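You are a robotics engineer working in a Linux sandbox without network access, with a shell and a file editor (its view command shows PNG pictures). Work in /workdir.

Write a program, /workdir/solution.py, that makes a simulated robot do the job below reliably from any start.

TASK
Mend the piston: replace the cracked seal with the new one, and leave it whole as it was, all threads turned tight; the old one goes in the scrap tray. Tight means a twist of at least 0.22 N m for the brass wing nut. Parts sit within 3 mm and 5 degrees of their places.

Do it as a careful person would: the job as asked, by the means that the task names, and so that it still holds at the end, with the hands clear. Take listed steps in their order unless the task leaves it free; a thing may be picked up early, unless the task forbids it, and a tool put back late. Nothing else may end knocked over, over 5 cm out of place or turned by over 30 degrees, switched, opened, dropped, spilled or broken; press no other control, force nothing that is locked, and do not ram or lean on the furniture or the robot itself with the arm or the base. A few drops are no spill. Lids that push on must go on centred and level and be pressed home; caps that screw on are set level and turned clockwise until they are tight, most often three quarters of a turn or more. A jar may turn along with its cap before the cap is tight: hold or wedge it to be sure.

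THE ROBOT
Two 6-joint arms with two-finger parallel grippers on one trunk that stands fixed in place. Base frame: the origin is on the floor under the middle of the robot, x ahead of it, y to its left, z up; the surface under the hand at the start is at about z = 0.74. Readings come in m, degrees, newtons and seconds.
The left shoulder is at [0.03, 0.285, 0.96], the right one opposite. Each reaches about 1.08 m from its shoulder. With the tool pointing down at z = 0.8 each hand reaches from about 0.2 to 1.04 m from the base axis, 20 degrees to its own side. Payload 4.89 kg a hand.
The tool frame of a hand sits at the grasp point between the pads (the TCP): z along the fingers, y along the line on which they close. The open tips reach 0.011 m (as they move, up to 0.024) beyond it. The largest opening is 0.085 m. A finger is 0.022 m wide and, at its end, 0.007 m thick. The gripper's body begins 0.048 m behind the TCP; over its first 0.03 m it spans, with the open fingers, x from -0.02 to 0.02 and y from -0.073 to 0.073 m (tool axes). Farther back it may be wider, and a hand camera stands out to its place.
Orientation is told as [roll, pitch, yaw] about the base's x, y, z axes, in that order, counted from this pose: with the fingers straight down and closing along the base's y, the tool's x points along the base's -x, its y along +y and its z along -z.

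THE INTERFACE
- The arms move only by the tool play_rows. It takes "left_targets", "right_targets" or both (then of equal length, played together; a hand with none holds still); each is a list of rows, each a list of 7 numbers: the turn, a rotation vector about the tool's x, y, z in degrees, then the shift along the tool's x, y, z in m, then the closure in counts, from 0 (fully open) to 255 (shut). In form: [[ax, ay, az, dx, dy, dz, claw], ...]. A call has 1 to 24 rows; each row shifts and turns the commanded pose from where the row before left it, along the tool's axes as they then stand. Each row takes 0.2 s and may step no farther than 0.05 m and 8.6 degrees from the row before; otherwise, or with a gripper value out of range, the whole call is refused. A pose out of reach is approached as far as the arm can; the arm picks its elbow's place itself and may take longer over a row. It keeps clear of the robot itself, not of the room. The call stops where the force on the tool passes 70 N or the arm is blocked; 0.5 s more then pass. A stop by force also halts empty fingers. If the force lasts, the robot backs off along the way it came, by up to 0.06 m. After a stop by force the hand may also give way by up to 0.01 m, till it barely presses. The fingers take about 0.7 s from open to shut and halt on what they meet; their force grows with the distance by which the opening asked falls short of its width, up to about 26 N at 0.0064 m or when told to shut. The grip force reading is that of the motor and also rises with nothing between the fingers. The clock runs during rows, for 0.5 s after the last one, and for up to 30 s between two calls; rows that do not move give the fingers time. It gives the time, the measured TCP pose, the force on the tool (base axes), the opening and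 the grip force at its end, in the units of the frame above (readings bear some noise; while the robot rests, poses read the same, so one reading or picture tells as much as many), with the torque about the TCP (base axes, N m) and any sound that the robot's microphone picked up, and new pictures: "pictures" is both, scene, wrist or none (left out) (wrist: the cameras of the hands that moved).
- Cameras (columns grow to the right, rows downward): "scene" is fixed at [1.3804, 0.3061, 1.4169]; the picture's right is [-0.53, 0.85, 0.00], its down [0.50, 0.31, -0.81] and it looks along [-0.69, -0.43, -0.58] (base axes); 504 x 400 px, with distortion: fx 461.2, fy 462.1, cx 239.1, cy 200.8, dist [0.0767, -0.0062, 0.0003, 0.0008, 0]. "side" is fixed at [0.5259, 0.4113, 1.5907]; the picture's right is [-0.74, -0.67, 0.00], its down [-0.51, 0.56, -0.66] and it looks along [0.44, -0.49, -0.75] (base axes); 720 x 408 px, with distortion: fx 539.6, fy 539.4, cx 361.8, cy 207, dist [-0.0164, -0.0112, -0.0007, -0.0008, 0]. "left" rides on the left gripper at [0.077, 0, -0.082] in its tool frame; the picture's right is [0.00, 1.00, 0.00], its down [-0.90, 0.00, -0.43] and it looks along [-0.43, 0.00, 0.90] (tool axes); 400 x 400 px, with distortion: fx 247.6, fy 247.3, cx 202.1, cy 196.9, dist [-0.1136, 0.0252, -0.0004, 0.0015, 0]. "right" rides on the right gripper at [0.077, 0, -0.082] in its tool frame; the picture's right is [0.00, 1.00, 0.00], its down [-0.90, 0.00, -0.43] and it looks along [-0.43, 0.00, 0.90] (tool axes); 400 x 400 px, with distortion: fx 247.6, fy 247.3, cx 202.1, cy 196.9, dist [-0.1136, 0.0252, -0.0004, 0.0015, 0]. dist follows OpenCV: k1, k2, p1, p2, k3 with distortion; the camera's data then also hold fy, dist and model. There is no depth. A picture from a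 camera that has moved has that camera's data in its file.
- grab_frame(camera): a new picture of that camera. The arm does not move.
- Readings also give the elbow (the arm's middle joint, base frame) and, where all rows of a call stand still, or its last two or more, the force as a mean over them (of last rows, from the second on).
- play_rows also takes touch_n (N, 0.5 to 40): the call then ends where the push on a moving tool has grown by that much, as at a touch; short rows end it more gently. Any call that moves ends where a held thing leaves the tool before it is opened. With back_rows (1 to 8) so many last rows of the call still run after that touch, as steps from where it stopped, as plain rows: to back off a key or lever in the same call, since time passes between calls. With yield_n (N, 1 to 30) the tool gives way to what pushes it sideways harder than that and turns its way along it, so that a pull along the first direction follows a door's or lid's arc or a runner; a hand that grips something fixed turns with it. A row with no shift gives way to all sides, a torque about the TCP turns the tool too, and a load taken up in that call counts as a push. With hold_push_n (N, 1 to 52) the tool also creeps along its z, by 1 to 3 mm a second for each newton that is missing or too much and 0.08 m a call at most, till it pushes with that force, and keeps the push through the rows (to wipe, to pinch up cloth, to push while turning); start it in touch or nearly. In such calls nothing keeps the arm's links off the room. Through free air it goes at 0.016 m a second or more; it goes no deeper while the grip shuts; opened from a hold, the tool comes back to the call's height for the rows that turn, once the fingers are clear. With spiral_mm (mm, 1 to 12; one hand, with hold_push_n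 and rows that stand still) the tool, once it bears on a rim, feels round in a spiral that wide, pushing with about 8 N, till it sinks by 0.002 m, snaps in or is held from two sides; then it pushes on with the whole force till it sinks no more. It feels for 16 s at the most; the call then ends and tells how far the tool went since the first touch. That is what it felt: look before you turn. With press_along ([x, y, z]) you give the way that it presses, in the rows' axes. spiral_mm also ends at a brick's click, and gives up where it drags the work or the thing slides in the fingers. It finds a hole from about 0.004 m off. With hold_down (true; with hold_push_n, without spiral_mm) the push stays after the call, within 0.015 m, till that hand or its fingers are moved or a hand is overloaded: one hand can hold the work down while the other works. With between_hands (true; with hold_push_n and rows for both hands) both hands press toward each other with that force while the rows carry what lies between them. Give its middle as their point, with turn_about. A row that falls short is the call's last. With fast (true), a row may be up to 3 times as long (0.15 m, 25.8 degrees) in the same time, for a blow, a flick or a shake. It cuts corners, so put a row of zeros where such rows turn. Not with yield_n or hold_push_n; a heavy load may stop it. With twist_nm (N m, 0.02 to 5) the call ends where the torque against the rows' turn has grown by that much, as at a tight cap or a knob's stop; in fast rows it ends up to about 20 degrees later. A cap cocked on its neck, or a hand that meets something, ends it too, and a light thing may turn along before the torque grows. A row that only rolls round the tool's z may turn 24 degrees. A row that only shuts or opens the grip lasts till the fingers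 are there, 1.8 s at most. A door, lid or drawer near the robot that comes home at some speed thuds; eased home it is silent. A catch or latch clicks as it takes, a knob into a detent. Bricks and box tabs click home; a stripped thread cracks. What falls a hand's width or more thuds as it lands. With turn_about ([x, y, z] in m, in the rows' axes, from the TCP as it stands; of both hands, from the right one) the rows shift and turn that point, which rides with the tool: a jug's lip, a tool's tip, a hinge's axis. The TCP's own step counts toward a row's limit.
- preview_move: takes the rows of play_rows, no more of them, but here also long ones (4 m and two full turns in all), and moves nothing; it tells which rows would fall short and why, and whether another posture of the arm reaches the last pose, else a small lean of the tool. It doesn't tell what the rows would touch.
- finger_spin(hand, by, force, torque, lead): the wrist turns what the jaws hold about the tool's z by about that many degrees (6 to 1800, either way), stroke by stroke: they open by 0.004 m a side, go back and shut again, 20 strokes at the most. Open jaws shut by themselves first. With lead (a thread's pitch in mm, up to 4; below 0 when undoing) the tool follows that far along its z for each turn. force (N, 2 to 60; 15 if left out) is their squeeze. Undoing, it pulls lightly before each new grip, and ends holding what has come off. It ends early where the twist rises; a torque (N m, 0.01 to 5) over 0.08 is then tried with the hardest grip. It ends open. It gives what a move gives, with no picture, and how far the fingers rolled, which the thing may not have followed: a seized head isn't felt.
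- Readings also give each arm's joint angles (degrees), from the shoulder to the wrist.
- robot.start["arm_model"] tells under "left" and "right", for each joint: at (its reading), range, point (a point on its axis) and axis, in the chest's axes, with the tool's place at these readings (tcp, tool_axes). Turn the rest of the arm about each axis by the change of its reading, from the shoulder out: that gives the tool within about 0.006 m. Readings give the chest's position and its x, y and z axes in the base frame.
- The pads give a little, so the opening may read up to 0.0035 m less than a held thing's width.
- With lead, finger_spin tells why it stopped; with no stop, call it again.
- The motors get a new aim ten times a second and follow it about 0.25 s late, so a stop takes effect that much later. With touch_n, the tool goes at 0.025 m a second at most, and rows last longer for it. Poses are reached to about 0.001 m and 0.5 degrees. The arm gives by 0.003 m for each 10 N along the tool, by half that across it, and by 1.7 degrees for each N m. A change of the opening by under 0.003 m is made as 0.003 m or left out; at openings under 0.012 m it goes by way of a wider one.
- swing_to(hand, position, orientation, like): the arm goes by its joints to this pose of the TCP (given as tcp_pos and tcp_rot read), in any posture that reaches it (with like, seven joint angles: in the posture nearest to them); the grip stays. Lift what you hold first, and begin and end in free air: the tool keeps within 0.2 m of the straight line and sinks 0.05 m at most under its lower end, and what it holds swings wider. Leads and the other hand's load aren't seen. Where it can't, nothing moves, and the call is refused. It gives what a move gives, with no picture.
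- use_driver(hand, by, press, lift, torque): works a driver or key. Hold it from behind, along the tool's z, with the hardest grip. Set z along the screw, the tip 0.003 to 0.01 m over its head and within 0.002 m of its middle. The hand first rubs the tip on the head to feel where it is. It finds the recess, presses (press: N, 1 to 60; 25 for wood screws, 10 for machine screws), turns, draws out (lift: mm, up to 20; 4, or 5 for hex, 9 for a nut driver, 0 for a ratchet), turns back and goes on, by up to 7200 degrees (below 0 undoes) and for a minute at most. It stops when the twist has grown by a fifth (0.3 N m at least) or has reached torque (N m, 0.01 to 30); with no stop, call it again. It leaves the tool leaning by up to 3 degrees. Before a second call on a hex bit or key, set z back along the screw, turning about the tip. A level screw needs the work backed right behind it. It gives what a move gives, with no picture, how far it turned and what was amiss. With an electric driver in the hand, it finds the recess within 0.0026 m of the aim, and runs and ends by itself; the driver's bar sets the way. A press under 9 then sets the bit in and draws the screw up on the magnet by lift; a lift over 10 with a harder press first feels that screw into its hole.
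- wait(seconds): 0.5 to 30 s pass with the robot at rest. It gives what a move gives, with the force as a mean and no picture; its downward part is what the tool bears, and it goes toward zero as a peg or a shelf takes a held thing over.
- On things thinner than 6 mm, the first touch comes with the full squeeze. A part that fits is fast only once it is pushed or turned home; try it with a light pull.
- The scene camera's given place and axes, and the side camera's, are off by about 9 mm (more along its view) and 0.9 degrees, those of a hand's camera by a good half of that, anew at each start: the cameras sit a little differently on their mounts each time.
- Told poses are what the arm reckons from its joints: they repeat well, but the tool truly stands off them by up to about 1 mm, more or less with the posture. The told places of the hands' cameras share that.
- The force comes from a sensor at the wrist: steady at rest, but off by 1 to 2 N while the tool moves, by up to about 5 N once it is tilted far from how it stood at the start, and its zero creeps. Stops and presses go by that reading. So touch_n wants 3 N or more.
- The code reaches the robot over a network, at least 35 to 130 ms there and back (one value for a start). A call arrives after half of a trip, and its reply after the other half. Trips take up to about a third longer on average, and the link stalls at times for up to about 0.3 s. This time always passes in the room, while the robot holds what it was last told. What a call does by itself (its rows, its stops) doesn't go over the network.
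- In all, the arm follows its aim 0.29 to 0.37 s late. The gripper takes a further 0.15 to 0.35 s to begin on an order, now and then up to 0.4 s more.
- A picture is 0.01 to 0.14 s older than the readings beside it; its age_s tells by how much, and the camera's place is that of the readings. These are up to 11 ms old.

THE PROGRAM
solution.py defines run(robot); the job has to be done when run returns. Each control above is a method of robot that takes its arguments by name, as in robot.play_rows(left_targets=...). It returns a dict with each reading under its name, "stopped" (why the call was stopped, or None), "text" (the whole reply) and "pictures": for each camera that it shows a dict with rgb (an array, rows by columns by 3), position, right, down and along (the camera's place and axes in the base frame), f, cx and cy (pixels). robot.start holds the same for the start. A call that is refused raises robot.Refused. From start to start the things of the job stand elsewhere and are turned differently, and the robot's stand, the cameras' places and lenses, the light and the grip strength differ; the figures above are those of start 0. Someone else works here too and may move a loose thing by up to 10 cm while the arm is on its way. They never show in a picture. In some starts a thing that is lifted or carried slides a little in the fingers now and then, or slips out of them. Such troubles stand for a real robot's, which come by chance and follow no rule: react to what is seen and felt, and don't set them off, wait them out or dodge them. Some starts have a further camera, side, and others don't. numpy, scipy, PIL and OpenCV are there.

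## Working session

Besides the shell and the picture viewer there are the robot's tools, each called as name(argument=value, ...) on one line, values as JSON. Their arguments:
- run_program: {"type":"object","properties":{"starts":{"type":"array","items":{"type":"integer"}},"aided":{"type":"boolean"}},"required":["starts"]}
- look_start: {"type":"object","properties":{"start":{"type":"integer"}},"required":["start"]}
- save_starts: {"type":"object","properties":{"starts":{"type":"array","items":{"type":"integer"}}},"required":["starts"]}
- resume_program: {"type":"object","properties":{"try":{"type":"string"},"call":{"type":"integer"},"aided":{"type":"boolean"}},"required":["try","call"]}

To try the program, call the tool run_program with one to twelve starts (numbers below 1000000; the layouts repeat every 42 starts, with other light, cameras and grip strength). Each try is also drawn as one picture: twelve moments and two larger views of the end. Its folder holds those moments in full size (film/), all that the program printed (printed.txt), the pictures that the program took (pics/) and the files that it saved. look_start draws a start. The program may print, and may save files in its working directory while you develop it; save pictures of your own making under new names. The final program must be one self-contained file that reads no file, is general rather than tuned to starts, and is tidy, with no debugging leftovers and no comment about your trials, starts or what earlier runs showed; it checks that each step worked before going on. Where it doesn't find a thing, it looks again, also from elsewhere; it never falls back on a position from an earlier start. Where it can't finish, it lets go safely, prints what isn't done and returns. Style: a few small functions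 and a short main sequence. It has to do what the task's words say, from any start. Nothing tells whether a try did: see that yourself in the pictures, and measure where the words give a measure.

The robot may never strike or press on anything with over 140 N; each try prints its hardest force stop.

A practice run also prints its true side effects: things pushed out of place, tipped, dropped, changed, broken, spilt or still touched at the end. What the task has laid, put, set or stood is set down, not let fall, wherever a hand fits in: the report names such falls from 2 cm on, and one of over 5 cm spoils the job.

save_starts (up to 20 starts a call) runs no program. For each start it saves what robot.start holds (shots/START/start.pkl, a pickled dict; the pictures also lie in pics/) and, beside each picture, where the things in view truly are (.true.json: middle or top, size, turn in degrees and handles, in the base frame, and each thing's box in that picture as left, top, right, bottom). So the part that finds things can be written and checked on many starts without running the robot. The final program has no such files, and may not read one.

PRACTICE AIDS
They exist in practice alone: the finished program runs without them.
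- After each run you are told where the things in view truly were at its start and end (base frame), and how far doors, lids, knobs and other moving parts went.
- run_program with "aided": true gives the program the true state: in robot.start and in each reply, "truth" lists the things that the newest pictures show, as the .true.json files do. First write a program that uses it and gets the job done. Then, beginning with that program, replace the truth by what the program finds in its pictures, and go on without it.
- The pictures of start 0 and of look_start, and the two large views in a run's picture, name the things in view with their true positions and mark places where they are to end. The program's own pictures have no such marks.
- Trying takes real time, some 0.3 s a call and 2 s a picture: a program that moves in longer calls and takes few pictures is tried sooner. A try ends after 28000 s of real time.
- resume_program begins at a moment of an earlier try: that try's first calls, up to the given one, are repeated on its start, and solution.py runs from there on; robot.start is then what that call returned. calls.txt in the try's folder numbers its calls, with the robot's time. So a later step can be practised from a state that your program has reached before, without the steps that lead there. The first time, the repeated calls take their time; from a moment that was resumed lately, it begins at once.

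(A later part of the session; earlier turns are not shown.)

```bash
cd /workdir && cat > dev/ev.sh <<'E'
#!/bin/bash
# events and final twists of a run number
for d in runs/$1_start*; do
  echo "== $d twists: $(awk '/>> tighten/{q=1} /<< tighten/{q=0} q' $d/log.txt | grep 'play . 2 ' | tail -9 | sed 's/.*Mz \([-0-9.]*\) w \([0-9.]*\).*/\1/' | tr '\n' ' ')"
  grep "SLIPPED\|take False\|slide_on False\|seated False\|NOT SEEN\|in_tray False\|set_down False\|FAILURE\|Traceback\|spiral\|sound\|tighten False\|blocked\|force on" $d/log.txt | grep -v "SLIPPED in fetch" | cut -c1-${2:-150}
done
E
chmod +x dev/ev.sh; dev/ev.sh 016
```

```text
== runs/016_start52 twists: 0.15 0.19 0.18 0.20 0.26 0.29 0.36 0.40 0.46 
 179.7 c103      play l 10 {'touch_n': 4} [779.4 160.5 766.5] [0.3 0.0] e [-0.8 0.5 10.3] F [0.0 -0.6 1.2] Mz 0.03 w 19.5 q4 74 stopped in row 9 (left
 197.5 c111      play l 10 {'touch_n': 4} [659.5 40.3 765.3] [0.3 0.0] e [0.1 0.3 9.6] F [-0.1 -1.0 0.4] Mz 0.06 w 20.8 q4 86 stopped in row 9 (left h
 215.0 c119      play l 10 {'touch_n': 4} [569.8 9.9 778.5] [0.3 -0.1] e [-0.1 -0.1 9.7] F [0.1 -0.3 0.8] Mz 0.06 w 24.0 q4 97 stopped in row 9 (left 
 236.8 c129      play l 10 {'touch_n': 4} [929.5 61.5 774.3] [-14.8 -10.1] e [0.2 0.3 9.6] F [0.6 -0.8 0.4] Mz 0.04 w 54.1 q4 29 stopped in row 9 (lef
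 261.8 c141      play l 16 {'touch_n': 4} [779.4 40.0 831.1] [-0.1 0.0] e [0.0 0.0 4.2] F [0.1 -0.6 1.1] Mz 0.02 w 54.1 q4 59 stopped in row 16 (left 
 270.4 c145      play l 17 {'touch_n': 8} [780.6 39.7 842.0] [-0.1 0.0] e [0.8 -0.3 6.1] F [-0.6 -0.4 1.6] Mz 0.04 w 45.1 q4 58 stopped in row 17 (lef
 290.6 c154      play l 15 {'touch_n': 4} [782.0 39.9 844.5] [-0.1 0.0] e [1.0 -0.1 3.8] F [-0.1 0.0 0.9] Mz 0.04 w 24.0 q4 58 stopped in row 15 (left
 298.8 c158      play l 14 {'touch_n': 8} [780.8 39.8 858.6] [-0.1 0.0] e [1.0 -0.2 6.8] F [-0.3 -0.1 0.6] Mz 0.07 w 15.7 q4 57 stopped in row 14 (lef
 315.6 c167      play l 9 {'touch_n': 4} [781.8 40.0 886.1] [-0.1 -0.1] e [0.9 0.0 30.7] F [-1.0 -0.5 -0.8] Mz 0.04 w 20.8 q4 55 stopped in row 4 (lef
 321.3 c168      play l 3 {'hold_push_n': 5, 'spiral_mm': 5} [780.4 40.1 859.2] [-0.1 -0.3] e [-0.5 0.1 -26.9] F [-0.5 -0.6 0.8] Mz 0.04 w 20.8 q4 58 
 322.4 c169      play l 2 {'touch_n': 4} [780.5 40.1 859.2] [-0.1 -0.3] e [0.1 0.0 3.8] F [-0.3 -0.6 1.3] Mz 0.04 w 20.8 q4 58 stopped in row 2 (left 
 329.4 c173      play l 11 {'touch_n': 8} [780.7 39.6 874.5] [-0.1 -0.3] e [0.8 -0.4 6.7] F [-0.3 -0.1 1.3] Mz 0.06 w 16.0 q4 57 stopped in row 11 (le
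 346.7 c183      play l 4 {'touch_n': 4} [779.4 40.2 884.7] [17.1 0.1] e [-0.3 0.3 3.7] F [-0.3 0.2 -2.2] Mz 0.05 w 19.5 q4 55 stopped in row 4 (left 
== runs/016_start56 twists: 0.14 0.17 0.20 0.26 0.30 0.34 0.41 0.49 -0.02 
 181.9 c103      play l 11 {'touch_n': 4} [718.7 -80.0 766.4] [0.1 -0.0] e [-0.3 -0.2 10.2] F [-0.3 0.9 1.1] Mz 0.00 w 19.6 q4 57 stopped in row 10 (l
 199.2 c111      play l 10 {'touch_n': 4} [628.7 40.5 765.2] [0.1 -0.0] e [-0.4 0.3 9.6] F [0.4 -0.3 0.2] Mz 0.01 w 20.8 q4 91 stopped in row 9 (left 
 216.7 c119      play l 10 {'touch_n': 4} [599.5 -49.5 778.9] [0.1 -0.0] e [0.1 0.3 9.8] F [0.1 0.0 -1.4] Mz 0.00 w 24.0 q4 84 stopped in row 9 (left 
 237.5 c129      play l 10 {'touch_n': 4} [929.0 61.3 774.0] [-14.9 -10.1] e [0.3 0.4 9.9] F [0.2 -0.3 1.2] Mz 0.02 w 54.0 q4 29 stopped in row 9 (lef
 260.8 c141      play l 16 {'touch_n': 4} [778.8 40.3 830.4] [-0.1 0.2] e [-0.1 0.1 3.9] F [0.2 -0.2 1.2] Mz 0.02 w 53.2 q4 59 stopped in row 16 (left
 269.6 c145      play l 17 {'touch_n': 8} [779.5 40.1 841.6] [-0.1 0.1] e [-0.1 -0.1 5.7] F [0.1 -0.4 1.4] Mz 0.00 w 45.2 q4 58 stopped in row 17 (lef
 288.9 c154      play l 15 {'touch_n': 4} [780.1 40.1 845.1] [-0.1 0.1] e [0.6 -0.1 4.8] F [0.5 -1.2 -1.2] Mz -0.01 w 24.0 q4 58 stopped in row 15 (le
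 296.5 c158      play l 14 {'touch_n': 8} [779.9 39.8 858.1] [-0.1 0.1] e [0.3 -0.4 6.3] F [0.2 -0.3 1.8] Mz 0.00 w 15.6 q4 57 stopped in row 14 (left
 314.0 c167      play l 9 {'touch_n': 4} [780.4 40.1 859.6] [-0.1 0.0] e [0.3 -0.1 3.9] F [0.0 -0.2 0.7] Mz 0.00 w 20.8 q4 57 stopped in row 9 (left h
 321.0 c171      play l 11 {'touch_n': 8} [780.1 40.0 874.1] [-0.1 0.0] e [0.5 -0.2 6.3] F [0.1 -0.3 1.6] Mz 0.00 w 15.9 q4 56 stopped in row 11 (left
 337.8 c180      play l 4 {'touch_n': 4} [781.1 40.1 884.2] [17.0 -0.2] e [0.6 -0.3 4.0] F [0.2 0.1 1.4] Mz 0.01 w 19.6 q4 56 stopped in row 4 (left h
== runs/016_start57 twists: 0.11 0.13 0.16 0.13 0.23 0.29 0.35 0.42 -0.01 
 172.8 c103      play l 10 {'touch_n': 4} [779.5 59.5 765.2] [-0.2 0.2] e [0.1 0.0 9.8] F [-0.3 0.1 1.5] Mz 0.01 w 19.6 q4 63 stopped in row 9 (left h
 189.4 c111      play l 10 {'touch_n': 4} [660.6 -60.9 765.7] [-0.2 0.2] e [0.3 -0.4 10.3] F [0.0 0.2 0.5] Mz 0.01 w 20.9 q4 72 stopped in row 9 (left
 206.6 c119      play l 10 {'touch_n': 4} [570.0 -90.9 778.8] [-0.2 0.2] e [0.2 -0.4 9.9] F [-0.4 0.0 1.2] Mz 0.02 w 24.0 q4 83 stopped in row 9 (left
 227.4 c129      play l 10 {'touch_n': 4} [952.3 -36.7 776.7] [-29.6 -25.1] e [0.1 -0.1 10.9] F [0.6 0.9 -0.2] Mz -0.03 w 53.7 q4 24 stopped in row 9 
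 252.0 c141      play l 16 {'touch_n': 4} [779.3 -60.4 830.1] [-0.2 0.2] e [-0.2 0.0 4.3] F [-0.5 -0.3 0.3] Mz 0.03 w 53.7 q4 42 stopped in row 16 (le
 260.7 c145      play l 17 {'touch_n': 8} [779.9 -60.6 841.5] [-0.2 0.2] e [-0.1 -0.2 5.6] F [-0.7 0.1 1.5] Mz 0.02 w 45.5 q4 41 stopped in row 17 (le
 279.5 c154      play l 15 {'touch_n': 4} [780.2 -60.3 844.8] [-0.2 0.2] e [0.6 0.1 4.1] F [-0.5 0.0 -1.4] Mz 0.03 w 24.0 q4 40 stopped in row 15 (lef
 287.2 c158      play l 14 {'touch_n': 8} [780.2 -60.4 857.8] [-0.2 0.2] e [0.2 0.1 6.0] F [-0.8 -0.3 1.0] Mz 0.02 w 16.5 q4 39 stopped in row 14 (lef
 303.8 c167      play l 9 {'touch_n': 4} [780.5 -60.4 859.6] [-0.2 0.2] e [0.2 0.1 3.9] F [-0.4 -0.3 0.4] Mz 0.01 w 20.9 q4 39 stopped in row 9 (left 
 310.8 c171      play l 11 {'touch_n': 8} [780.6 -60.5 873.8] [-0.2 0.2] e [0.6 -0.0 6.0] F [-0.9 -0.5 0.6] Mz 0.02 w 15.6 q4 38 stopped in row 11 (le
 327.0 c180      play l 4 {'touch_n': 4} [781.2 -60.0 884.5] [16.8 0.1] e [0.4 0.2 3.9] F [-0.1 -0.4 0.4] Mz 0.02 w 19.6 q4 38 stopped in row 4 (left 
== runs/016_start58 twists: 0.07 0.13 -0.01 0.00 0.07 0.30 0.36 0.41 0.48 
 180.4 c103      play l 10 {'touch_n': 4} [630.5 -59.9 767.0] [0.2 -0.1] e [0.6 -0.1 9.8] F [0.1 0.2 1.6] Mz 0.01 w 19.6 q4 78 stopped in row 9 (left 
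 198.9 c111      play l 11 {'touch_n': 4} [660.1 -149.8 766.0] [0.2 -0.1] e [-0.1 -0.0 10.0] F [-0.2 0.5 1.2] Mz 0.01 w 20.7 q4 57 stopped in row 10 (
 216.0 c119      play l 10 {'touch_n': 4} [840.0 60.3 778.5] [0.2 -0.1] e [-0.1 0.1 9.8] F [0.2 -0.3 -1.4] Mz 0.02 w 24.1 q4 47 stopped in row 9 (left
 236.6 c129      play l 11 {'touch_n': 4} [953.4 -36.2 775.8] [-29.8 -25.0] e [0.8 -0.2 10.1] F [0.0 0.8 2.1] Mz 0.01 w 54.0 q4 24 stopped in row 10 (
 260.8 c141      play l 16 {'touch_n': 4} [780.5 -59.9 830.1] [0.0 0.0] e [0.5 -0.1 3.9] F [-0.2 0.1 0.6] Mz 0.01 w 53.2 q4 42 stopped in row 16 (left
 269.7 c145      play l 17 {'touch_n': 8} [780.2 -59.5 841.6] [-0.1 0.0] e [0.2 0.4 5.7] F [-0.1 0.0 1.4] Mz 0.00 w 45.1 q4 41 stopped in row 17 (left
 287.3 c154      play l 15 {'touch_n': 4} [781.1 -59.7 844.8] [0.0 0.0] e [0.7 0.1 4.1] F [-0.1 -0.1 0.6] Mz 0.00 w 24.1 q4 41 stopped in row 15 (left
 295.3 c158      play l 14 {'touch_n': 8} [781.3 -59.6 858.3] [0.0 0.0] e [1.2 0.2 6.5] F [0.1 0.2 1.1] Mz 0.01 w 16.5 q4 40 stopped in row 14 (left h
 314.9 c168      play l 9 {'touch_n': 4} [779.9 -59.8 859.5] [-0.0 -0.1] e [0.0 -0.0 3.8] F [0.1 -0.5 1.0] Mz 0.01 w 20.7 q4 40 stopped in row 9 (left
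 322.5 c172      play l 11 {'touch_n': 8} [779.7 -59.6 874.1] [-0.0 -0.1] e [-0.4 0.2 6.3] F [-0.1 0.0 1.8] Mz 0.00 w 16.0 q4 39 stopped in row 11 (le
 338.3 c181      play l 4 {'touch_n': 4} [780.2 -59.9 884.6] [16.8 0.1] e [-0.3 -0.2 4.1] F [0.5 -0.3 1.1] Mz 0.01 w 19.6 q4 38 stopped in row 4 (left
== runs/016_start61 twists: 0.10 0.14 0.15 0.18 0.21 0.01 0.01 0.14 0.43 
 173.3 c106      play l 11 {'touch_n': 4} [779.3 61.3 765.2] [-0.1 0.0] e [-0.1 0.4 10.6] F [0.6 0.4 0.8] Mz 0.03 w 19.6 q4 64 stopped in row 10 (left
 190.6 c114      play l 10 {'touch_n': 4} [600.4 -118.6 765.7] [-0.1 0.1] e [-0.3 0.5 9.9] F [0.2 0.5 1.2] Mz 0.01 w 20.8 q4 74 stopped in row 9 (left
 208.0 c122      play l 11 {'touch_n': 4} [661.1 -58.2 777.8] [-0.1 0.2] e [0.6 0.9 9.7] F [0.6 0.0 -0.2] Mz 0.01 w 24.1 q4 72 stopped in row 10 (left
 229.7 c133      play l 10 {'touch_n': 4} [953.4 -34.9 774.8] [-30.2 -25.1] e [0.3 0.4 10.0] F [-0.9 -1.8 1.2] Mz 0.13 w 54.0 q4 24 stopped in row 10 
 254.0 c147          << take False
 274.1 c157      play l 16 {'touch_n': 4} [780.7 -59.6 830.2] [-0.0 -0.4] e [0.0 -0.5 4.1] F [0.6 -0.1 0.5] Mz -0.01 w 54.0 q4 42 stopped in row 16 (l
 282.5 c161      play l 17 {'touch_n': 8} [780.2 -59.9 842.5] [-0.0 -0.4] e [-0.1 -0.8 6.6] F [0.3 0.4 1.0] Mz 0.01 w 44.9 q4 42 stopped in row 17 (le
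 300.9 c171      play l 15 {'touch_n': 4} [781.3 -59.2 844.4] [0.0 0.1] e [0.6 -0.1 3.9] F [0.0 0.4 0.4] Mz 0.00 w 24.1 q4 41 stopped in row 15 (left 
 308.5 c175      play l 14 {'touch_n': 8} [781.4 -59.2 858.9] [0.0 0.0] e [1.1 -0.1 7.1] F [0.4 -0.3 0.9] Mz 0.02 w 16.4 q4 40 stopped in row 14 (left
 321.7 c184        SLIPPED in pick_up
 340.3 c194      play l 9 {'touch_n': 4} [780.8 -59.2 860.0] [0.0 0.0] e [0.3 -0.1 4.1] F [0.6 0.0 0.7] Mz 0.00 w 20.4 q4 40 stopped in row 9 (left ha
 346.9 c198      play l 11 {'touch_n': 8} [780.6 -59.0 874.7] [-0.0 0.0] e [0.3 0.1 6.9] F [0.3 -0.1 1.0] Mz 0.02 w 16.4 q4 39 stopped in row 11 (left
 361.8 c207      play l 4 {'touch_n': 4} [781.2 -59.5 883.6] [17.0 0.0] e [0.1 -0.7 3.7] F [0.7 -0.4 0.9] Mz 0.00 w 19.6 q4 38 stopped in row 4 (left 
== runs/016_start62 twists: 0.11 0.10 0.14 0.17 0.17 0.26 0.32 0.39 0.44 
 177.7 c103      play l 10 {'touch_n': 4} [779.8 60.0 766.5] [0.1 -0.1] e [0.5 -0.3 10.3] F [-0.4 -0.8 0.4] Mz 0.01 w 19.5 q4 64 stopped in row 9 (lef
 195.8 c111      play l 10 {'touch_n': 4} [630.0 -179.6 765.8] [0.1 -0.1] e [-0.1 0.2 9.7] F [-0.6 -0.8 1.0] Mz 0.01 w 20.7 q4 57 stopped in row 9 (le
 214.2 c119      play l 10 {'touch_n': 4} [660.3 60.0 778.9] [0.1 -0.2] e [0.2 -0.2 9.7] F [0.1 -0.4 -0.6] Mz 0.00 w 24.2 q4 88 stopped in row 9 (left
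 235.4 c129      play l 11 {'touch_n': 4} [953.2 -35.9 776.2] [-30.1 -25.2] e [0.2 -0.4 10.0] F [-1.9 -1.6 -0.8] Mz 0.17 w 53.8 q4 24 stopped in row 1
 259.8 c141      play l 16 {'touch_n': 4} [780.3 -59.7 830.0] [-0.3 0.2] e [0.1 0.1 3.9] F [-0.1 -0.3 0.8] Mz 0.02 w 53.4 q4 42 stopped in row 16 (lef
 268.5 c145      play l 17 {'touch_n': 8} [780.5 -59.8 842.1] [-0.3 0.2] e [0.5 -0.1 6.2] F [0.0 -0.6 0.7] Mz 0.00 w 44.9 q4 41 stopped in row 17 (lef
 288.1 c155      play l 15 {'touch_n': 4} [780.7 -60.2 845.0] [-0.1 0.1] e [0.5 -0.4 4.0] F [-0.5 0.0 0.2] Mz 0.01 w 24.2 q4 40 stopped in row 15 (lef
 295.9 c159      play l 14 {'touch_n': 8} [781.1 -60.3 858.5] [-0.1 0.1] e [1.2 -0.5 6.7] F [-0.4 -0.4 0.5] Mz 0.00 w 16.4 q4 39 stopped in row 14 (le
 316.7 c169      play l 9 {'touch_n': 4} [779.3 -59.8 859.5] [0.0 0.0] e [-0.1 0.0 3.9] F [-0.6 -0.4 0.1] Mz 0.00 w 20.7 q4 40 stopped in row 9 (left 
 323.8 c173      play l 11 {'touch_n': 8} [780.0 -59.5 874.4] [-0.0 0.0] e [0.1 0.3 6.6] F [-0.1 -0.2 1.0] Mz 0.01 w 16.0 q4 39 stopped in row 11 (lef
 339.4 c182      play l 4 {'touch_n': 4} [780.7 -59.7 884.2] [15.0 0.0] e [0.3 -0.1 4.2] F [0.0 -1.1 0.7] Mz 0.01 w 19.5 q4 38 stopped in row 4 (left 
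== runs/016_start63 twists: 0.12 0.15 0.20 0.23 0.26 0.36 0.36 0.44 0.00 
   1.7 c1    play r 8  [518.0 -233.2 1099.9] [0.1 -0.4] e [144.8 17.4 -30.3] F [-0.6 -0.1 -0.4] Mz 0.01 w 85.2 q4 98 the right forearm leant on someth
 191.9 c105      SLIPPED in set_down
 195.0 c107    NOT SEEN wing nut ([0.78, 0.04, 0.871], 0)
 199.2 c109    NOT SEEN wing nut ([0.78, 0.04, 0.871], 0)
 201.7 c111    NOT SEEN wing nut ([0.78, 0.04, 0.871], 0)
 208.9 c114    NOT SEEN wing nut ([0.78, 0.04, 0.871], 0)
 212.7 c116    NOT SEEN wing nut ([0.78, 0.04, 0.871], 0)
 216.3 c118    NOT SEEN wing nut ([0.78, 0.04, 0.871], 0)
 246.0 c130      play l 10 {'touch_n': 4} [629.9 69.5 764.1] [0.1 -0.1] e [0.2 -0.2 8.4] F [0.3 -1.3 1.0] Mz 0.03 w 18.5 q4 94 the right forearm leant
 265.0 c138      play l 10 {'touch_n': 4} [778.8 160.0 765.4] [0.1 -0.1] e [-0.3 0.2 9.8] F [-0.1 -1.5 1.3] Mz 0.03 w 20.9 q4 74 the right forearm lea
 284.0 c146      play l 11 {'touch_n': 4} [690.1 159.9 779.1] [0.1 0.1] e [0.1 0.1 9.8] F [0.5 0.2 -1.7] Mz 0.00 w 24.0 q4 91 the right forearm leant 
 306.1 c156      play l 10 {'touch_n': 4} [929.6 61.8 774.1] [-14.7 -10.1] e [0.5 0.7 9.7] F [0.2 0.4 1.3] Mz 0.00 w 54.0 q4 29 the right forearm lean
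 331.6 c168      play l 16 {'touch_n': 4} [779.9 40.3 830.7] [0.1 -0.1] e [-0.1 0.6 4.0] F [0.3 -0.8 1.6] Mz 0.02 w 53.5 q4 59 the right forearm leant
 340.8 c172      play l 17 {'touch_n': 8} [779.9 40.2 841.2] [0.1 -0.1] e [0.4 0.5 5.3] F [0.7 -0.6 2.8] Mz 0.02 w 45.6 q4 58 the right forearm leant 
 358.3 c181      play l 15 {'touch_n': 4} [780.2 40.4 898.1] [0.2 -0.2] e [0.8 0.7 58.0] F [3.2 0.1 -1.7] Mz 0.01 w 24.0 q4 55 the right forearm leant
 383.1 c182      play l 3 {'hold_push_n': 5, 'spiral_mm': 5} [780.8 40.0 844.1] [-0.4 0.9] e [1.4 0.3 -54.0] F [-0.5 -0.2 4.9] Mz 0.03 w 24.0 q4 57 th
 384.3 c183      play l 2 {'touch_n': 4} [780.9 40.2 844.1] [-0.4 1.0] e [0.1 0.2 4.0] F [0.6 -0.9 -0.6] Mz 0.01 w 24.0 q4 57 the right forearm leant 
 392.4 c187      play l 14 {'touch_n': 8} [780.2 39.5 858.1] [0.1 0.0] e [0.7 -0.2 6.3] F [-0.1 -0.6 1.7] Mz 0.03 w 16.3 q4 57 the right forearm leant
 411.1 c196      play l 9 {'touch_n': 4} [780.2 39.8 859.2] [-0.0 0.0] e [0.5 0.1 3.8] F [-0.1 0.3 1.7] Mz 0.02 w 20.9 q4 57 the right forearm leant o
 418.7 c200      play l 11 {'touch_n': 8} [780.4 40.0 873.7] [-0.0 0.0] e [0.9 0.3 5.9] F [-0.1 -1.0 2.1] Mz 0.03 w 16.1 q4 56 the right forearm leant
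 437.9 c209      play l 4 {'touch_n': 4} [781.2 40.5 884.7] [15.0 0.0] e [0.3 0.4 4.0] F [0.5 -2.0 1.1] Mz 0.01 w 19.7 q4 56 the right forearm leant o
== runs/016_start65 twists: 0.11 0.14 0.22 0.22 0.28 0.34 0.40 0.45 -0.01 
 198.3 c106      play l 11 {'touch_n': 4} [630.3 -59.9 764.3] [0.2 -0.1] e [0.5 -0.3 9.6] F [0.4 -0.3 0.1] Mz 0.02 w 19.5 q4 78 stopped in row 10 (lef
 217.2 c114      play l 10 {'touch_n': 4} [660.9 -150.1 766.6] [0.2 -0.1] e [0.7 -0.5 9.8] F [0.4 0.5 2.3] Mz 0.01 w 20.8 q4 57 stopped in row 10 (lef
 236.4 c122      play l 11 {'touch_n': 4} [630.0 29.8 779.2] [0.2 -0.1] e [-0.1 -0.6 9.6] F [1.7 0.3 1.9] Mz 0.01 w 24.0 q4 89 stopped in row 10 (left
 259.0 c132      play l 10 {'touch_n': 4} [953.8 -35.1 775.1] [-29.7 -25.1] e [0.4 0.6 9.6] F [-0.5 0.2 1.8] Mz 0.03 w 54.0 q4 24 stopped in row 9 (le
 282.4 c144      play l 16 {'touch_n': 4} [780.0 -59.8 889.0] [0.2 0.1] e [0.6 -0.4 61.8] F [0.6 -0.3 0.4] Mz -0.01 w 53.5 q4 37 stopped in row 4 (lef
 305.5 c145      play l 3 {'hold_push_n': 5, 'spiral_mm': 5} [780.7 -60.1 830.4] [-1.1 -0.2] e [1.3 -0.7 -58.6] F [-9.3 5.7 10.1] Mz 0.04 w 53.2 q4 42
 306.8 c146      play l 2 {'touch_n': 4} [780.6 -60.3 830.3] [-1.0 -0.2] e [-0.1 -0.2 3.1] F [-1.2 0.1 3.1] Mz 0.00 w 53.2 q4 42 stopped in row 2 (lef
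 316.3 c150      play l 17 {'touch_n': 8} [780.4 -59.6 841.6] [-0.0 0.1] e [0.2 -0.1 5.7] F [0.8 0.1 3.6] Mz 0.01 w 45.2 q4 41 stopped in row 17 (left
 335.2 c159      play l 15 {'touch_n': 4} [780.8 -59.6 845.1] [-0.1 0.1] e [0.7 -0.1 4.1] F [0.4 0.5 -0.7] Mz 0.01 w 24.0 q4 40 stopped in row 15 (lef
 343.6 c163      play l 14 {'touch_n': 8} [781.1 -59.7 858.0] [-0.1 0.2] e [0.9 -0.2 6.2] F [0.5 -0.5 2.0] Mz 0.02 w 15.5 q4 39 stopped in row 14 (lef
 361.2 c172      play l 9 {'touch_n': 4} [782.3 -59.9 886.4] [-0.0 0.2] e [0.7 -0.4 30.6] F [-0.1 0.2 -0.7] Mz -0.01 w 20.8 q4 36 stopped in row 4 (le
 368.7 c173      play l 3 {'hold_push_n': 5, 'spiral_mm': 5} [781.7 -59.7 859.5] [-0.0 0.2] e [0.1 -0.2 -26.9] F [0.9 0.0 2.1] Mz 0.02 w 20.8 q4 39 th
 369.9 c174      play l 2 {'touch_n': 4} [781.8 -59.7 859.5] [-0.0 0.2] e [0.1 0.0 3.7] F [0.9 0.3 2.0] Mz 0.01 w 20.8 q4 39 stopped in row 2 (left ha
 377.2 c178      play l 11 {'touch_n': 8} [780.8 -59.7 874.0] [-0.0 0.2] e [0.5 -0.2 6.2] F [1.3 0.1 1.3] Mz 0.00 w 16.0 q4 38 stopped in row 11 (left
 392.4 c186        SLIPPED in pick_up
 411.5 c196      play l 4 {'touch_n': 4} [780.2 -60.0 884.9] [17.2 0.2] e [-0.1 -0.6 4.0] F [1.2 0.0 0.8] Mz 0.01 w 19.5 q4 38 stopped in row 4 (left 
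== runs/016_start66 twists: 0.10 0.13 0.19 0.01 -0.01 0.00 0.19 0.44 -0.02 
   2.2 c1    play r 7  [568.8 -315.6 1096.0] [0.1 -0.0] e [168.7 -2.2 -33.8] F [0.4 -0.7 -0.5] Mz 0.00 w 85.3 q4 95 the right forearm leant on somethi
 180.7 c104      play l 10 {'touch_n': 4} [780.8 109.1 765.5] [0.3 -0.2] e [1.0 -0.5 9.2] F [-0.8 -0.1 1.6] Mz 0.01 w 19.7 q4 69 stops so far: 1 stopp
 198.4 c112      play l 11 {'touch_n': 4} [660.5 -70.6 765.4] [0.3 -0.2] e [0.6 -0.1 9.7] F [-0.7 0.5 1.6] Mz 0.02 w 20.9 q4 71 stops so far: 1 stoppe
 216.1 c120      play l 10 {'touch_n': 4} [690.9 79.7 779.5] [0.3 -0.3] e [0.5 0.2 9.9] F [-0.3 0.4 0.8] Mz 0.02 w 24.1 q4 84 stops so far: 1 stopped 
 238.3 c131      play l 10 {'touch_n': 4} [953.6 11.0 775.3] [-15.1 -20.2] e [0.7 0.0 10.4] F [-1.3 1.1 2.0] Mz -0.03 w 53.9 q4 26 stops so far: 1 sto
 261.0 c144      play l 16 {'touch_n': 4} [780.4 -10.6 889.0] [0.0 0.1] e [0.2 -0.1 62.2] F [-1.9 0.7 1.2] Mz 0.00 w 53.1 q4 47 stops so far: 1 stoppe
 269.4 c145      play l 3 {'hold_push_n': 5, 'spiral_mm': 5} [780.2 -10.3 830.7] [-0.0 0.0] e [0.0 0.2 -58.3] F [-0.4 -0.1 1.1] Mz 0.01 w 53.1 q4 51 t
 270.5 c146      play l 2 {'touch_n': 4} [780.2 -10.4 830.7] [-0.0 0.0] e [0.0 -0.1 3.9] F [-0.5 -0.1 1.4] Mz 0.02 w 53.1 q4 51 stops so far: 1 stoppe
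 279.2 c150      play l 17 {'touch_n': 8} [779.9 -10.7 841.6] [0.0 0.0] e [0.1 -0.2 5.7] F [-0.8 0.4 1.7] Mz 0.01 w 45.2 q4 51 stops so far: 1 stopped
 298.0 c159      play l 15 {'touch_n': 4} [781.9 -10.6 844.5] [-0.0 0.0] e [0.8 -0.1 4.1] F [-0.4 0.5 0.9] Mz 0.01 w 24.1 q4 50 stops so far: 1 stoppe
 306.1 c163      play l 14 {'touch_n': 8} [780.6 -10.6 858.0] [0.0 0.0] e [0.8 -0.1 6.2] F [-0.2 0.3 1.6] Mz 0.01 w 16.5 q4 50 stops so far: 1 stopped
 322.3 c172      play l 9 {'touch_n': 4} [781.3 -10.5 885.8] [0.0 0.0] e [0.5 0.0 30.6] F [-1.1 0.4 0.0] Mz 0.01 w 20.9 q4 48 stops so far: 1 stopped 
 330.4 c173      play l 3 {'hold_push_n': 5, 'spiral_mm': 5} [779.6 -10.0 859.3] [-0.0 -0.4] e [-1.2 0.5 -26.5] F [0.3 0.1 0.7] Mz 0.02 w 20.9 q4 51 t
 331.5 c174      play l 2 {'touch_n': 4} [779.6 -10.0 859.3] [-0.0 -0.4] e [0.0 0.0 4.1] F [0.3 0.2 0.6] Mz 0.00 w 20.9 q4 51 stops so far: 1 stopped 
 338.0 c178      play l 11 {'touch_n': 8} [779.9 -11.1 874.2] [0.0 -0.3] e [0.1 -0.6 6.4] F [-0.9 0.1 1.2] Mz 0.01 w 15.7 q4 49 stops so far: 1 stoppe
 354.4 c187      play l 4 {'touch_n': 4} [780.6 -10.3 884.6] [16.9 -0.4] e [-0.4 -0.1 4.0] F [-0.1 -0.2 1.4] Mz 0.02 w 19.7 q4 48 stops so far: 1 stop
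== runs/016_start67 twists: 0.09 0.13 0.15 0.17 0.21 0.26 0.31 0.38 0.42 
 175.6 c103      play l 11 {'touch_n': 4} [629.2 40.9 765.3] [0.1 0.1] e [-0.1 0.3 10.0] F [0.1 -0.7 1.4] Mz 0.02 w 19.6 q4 91 stopped in row 10 (left
 193.7 c111      play l 10 {'touch_n': 4} [780.1 160.9 765.5] [0.1 0.1] e [-0.1 0.1 9.7] F [0.0 -0.5 1.0] Mz 0.02 w 20.8 q4 73 stopped in row 9 (left 
 211.4 c119      play l 11 {'touch_n': 4} [600.2 -48.8 780.6] [0.1 0.1] e [0.1 0.4 11.3] F [0.3 -0.9 0.3] Mz 0.00 w 24.0 q4 84 stopped in row 10 (left
 232.2 c129      play l 10 {'touch_n': 4} [929.0 61.4 774.1] [-14.9 -10.1] e [0.1 -0.5 10.0] F [-0.4 -0.8 1.7] Mz 0.04 w 54.0 q4 29 stopped in row 9 (
 256.9 c141      play l 16 {'touch_n': 4} [780.7 40.4 831.0] [-0.0 0.1] e [0.2 -0.4 3.9] F [0.5 -0.6 0.6] Mz 0.02 w 52.8 q4 58 stopped in row 16 (left
 265.6 c145      play l 17 {'touch_n': 8} [780.4 40.0 841.4] [-0.0 0.1] e [0.3 -0.7 5.5] F [0.3 -0.7 1.5] Mz 0.01 w 45.1 q4 58 stopped in row 17 (left
 280.4 c153          << take False
 298.2 c164      play l 15 {'touch_n': 4} [780.5 40.5 892.7] [-0.0 -0.2] e [0.3 -0.3 51.7] F [0.4 -0.6 -1.7] Mz 0.01 w 23.6 q4 55 stopped in row 6 (le
 298.2 c164      << slide_on False
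 304.9 c167      play l 11 {'touch_n': 4} [750.7 -79.3 778.7] [-0.0 -0.2] e [0.4 -0.1 9.6] F [0.5 -0.5 -1.1] Mz 0.03 w 23.6 q4 49 stopped in row 10 (l
 321.7 c177      play l 15 {'touch_n': 4} [780.4 41.0 882.5] [-0.0 -0.1] e [0.4 0.2 41.7] F [1.2 -1.5 -1.8] Mz 0.00 w 23.2 q4 56 stopped in row 8 (lef
 329.2 c181      play l 14 {'touch_n': 8} [780.0 40.6 857.9] [-0.0 -0.1] e [-0.1 -0.2 6.1] F [0.3 -0.7 1.0] Mz 0.01 w 15.6 q4 58 stopped in row 14 (le
 346.8 c190      play l 9 {'touch_n': 4} [780.5 40.5 859.2] [-0.1 -0.2] e [0.1 -0.3 4.0] F [0.8 -0.7 0.7] Mz 0.02 w 20.8 q4 58 stopped in row 9 (left 
 353.7 c194      play l 11 {'touch_n': 8} [780.5 40.0 874.0] [-0.1 -0.1] e [0.4 -0.8 6.2] F [0.7 -0.5 1.7] Mz 0.01 w 16.1 q4 56 stopped in row 11 (lef
 372.0 c204      play l 4 {'touch_n': 4} [780.3 40.3 884.4] [17.3 0.0] e [0.3 -0.4 3.1] F [0.5 -0.8 0.9] Mz 0.01 w 19.6 q4 56 stopped in row 4 (left h
== runs/016_start69 twists: -0.03 0.09 0.16 0.19 0.26 0.28 0.34 0.39 0.47 
  18.6 c11    NOT SEEN new seal ([0.562, -0.044, 0.749], 0)
 179.9 c107      play l 11 {'touch_n': 4} [626.5 39.2 765.7] [-0.1 0.2] e [-0.1 0.5 9.9] F [0.4 0.5 0.8] Mz 0.00 w 18.3 q4 91 stopped in row 10 (left 
 197.6 c115      play l 10 {'touch_n': 4} [659.5 -51.0 765.6] [0.0 0.1] e [0.1 0.2 9.8] F [0.2 0.3 1.6] Mz 0.00 w 20.8 q4 74 stopped in row 9 (left ha
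 214.7 c123      play l 11 {'touch_n': 4} [779.0 159.0 778.9] [0.0 0.1] e [-0.0 0.2 9.8] F [0.1 0.6 0.9] Mz 0.02 w 23.9 q4 73 stopped in row 10 (left 
 234.5 c133      play l 10 {'touch_n': 4} [929.0 60.5 774.4] [-14.8 -9.8] e [-0.0 0.4 10.0] F [-0.3 0.1 1.2] Mz 0.02 w 53.9 q4 28 stopped in row 9 (le
 260.0 c145      play l 16 {'touch_n': 4} [779.0 39.1 829.9] [0.1 0.1] e [-0.2 0.2 4.0] F [0.4 0.6 0.7] Mz 0.00 w 53.3 q4 59 stopped in row 16 (left h
 268.6 c149      play l 17 {'touch_n': 8} [780.0 39.0 841.9] [0.1 0.1] e [0.6 0.1 6.0] F [0.2 0.6 1.5] Mz -0.01 w 45.6 q4 58 stopped in row 17 (left h
 287.2 c158      play l 15 {'touch_n': 4} [780.6 38.7 843.8] [0.1 0.1] e [0.8 -0.2 3.9] F [0.4 0.9 0.3] Mz 0.00 w 23.9 q4 58 stopped in row 15 (left h
 296.1 c163      play l 14 {'touch_n': 8} [778.6 39.1 858.3] [0.1 0.1] e [-0.8 0.2 6.5] F [0.4 0.8 1.0] Mz 0.00 w 15.5 q4 58 stopped in row 14 (left h
 314.1 c172      play l 9 {'touch_n': 4} [778.9 39.0 859.1] [0.1 0.0] e [-0.2 0.1 3.8] F [0.7 0.8 1.2] Mz 0.02 w 20.8 q4 58 stopped in row 9 (left han
 321.1 c176      play l 11 {'touch_n': 8} [779.1 38.6 874.3] [0.1 0.0] e [-0.3 -0.3 6.5] F [0.1 0.8 1.3] Mz -0.02 w 16.1 q4 56 stopped in row 11 (left
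 338.9 c185      play l 4 {'touch_n': 4} [780.1 39.6 883.9] [17.1 0.0] e [0.3 0.6 3.8] F [3.7 1.8 -3.0] Mz 0.01 w 19.5 q4 56 stopped in row 4 (left ha
 345.2 c188        << tighten False
 345.2 c188      << slide_on False
 355.4 c192      play l 10 {'touch_n': 4} [629.6 39.1 764.9] [-0.1 0.0] e [-0.2 0.2 9.8] F [0.2 0.4 1.1] Mz 0.00 w 19.5 q4 91 stopped in row 9 (left h
 374.2 c202      play l 4 {'touch_n': 4} [779.4 39.4 883.9] [17.1 -0.1] e [-0.1 0.5 3.7] F [-0.1 0.7 0.3] Mz 0.01 w 19.5 q4 56 stopped in row 4 (left 
== runs/016_start71 twists: 0.17 0.21 0.02 0.00 0.02 0.03 0.04 0.35 0.61 
 178.1 c103      play l 11 {'touch_n': 4} [781.8 -81.0 766.8] [0.3 -0.0] e [-0.1 0.2 9.4] F [-0.3 1.0 0.5] Mz 0.01 w 19.7 q4 39 stopped in row 10 (lef
 195.9 c111      play l 11 {'touch_n': 4} [629.3 8.9 765.7] [0.3 -0.0] e [-0.1 0.3 9.9] F [0.3 0.6 -0.5] Mz 0.00 w 20.8 q4 87 stopped in row 10 (left 
 213.6 c119      play l 11 {'touch_n': 4} [778.9 158.6 778.9] [0.3 -0.0] e [-0.1 -0.0 9.8] F [-0.2 -0.4 1.2] Mz 0.01 w 24.0 q4 73 stopped in row 10 (l
 233.6 c129      play l 11 {'touch_n': 4} [928.8 60.1 774.4] [-15.0 -10.0] e [-0.2 -0.1 9.9] F [0.3 -0.1 0.6] Mz 0.01 w 54.0 q4 29 stopped in row 10 (
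 257.1 c141      play l 16 {'touch_n': 4} [779.0 38.8 830.5] [0.1 0.0] e [0.0 0.1 4.2] F [-0.3 -0.1 0.8] Mz 0.00 w 54.0 q4 59 stopped in row 16 (left 
 265.6 c145      play l 17 {'touch_n': 8} [779.8 38.7 842.4] [0.1 -0.0] e [0.5 0.0 6.5] F [-0.2 0.1 1.1] Mz 0.00 w 44.8 q4 58 stopped in row 17 (left 
 283.0 c154      play l 15 {'touch_n': 4} [780.5 38.6 844.4] [0.1 0.0] e [0.7 -0.1 4.1] F [-1.0 0.3 0.4] Mz 0.00 w 24.0 q4 58 stopped in row 15 (left 
 290.9 c158      play l 14 {'touch_n': 8} [780.1 38.5 858.5] [0.1 0.0] e [0.8 -0.1 6.7] F [0.0 -0.3 1.2] Mz 0.01 w 16.5 q4 57 stopped in row 14 (left 
 309.5 c168      play l 9 {'touch_n': 4} [780.8 38.5 859.8] [0.1 0.1] e [0.1 -0.2 4.0] F [-0.6 0.5 1.1] Mz 0.01 w 20.8 q4 57 stopped in row 9 (left ha
 316.7 c172      play l 11 {'touch_n': 8} [779.5 38.5 874.6] [0.1 0.1] e [0.2 -0.2 6.8] F [-0.9 -0.1 1.9] Mz 0.01 w 15.7 q4 56 stopped in row 11 (left
 333.3 c181      play l 4 {'touch_n': 4} [779.6 39.1 884.5] [17.2 0.1] e [0.0 0.3 4.0] F [-0.5 0.2 1.2] Mz 0.02 w 19.7 q4 55 stopped in row 4 (left ha
```

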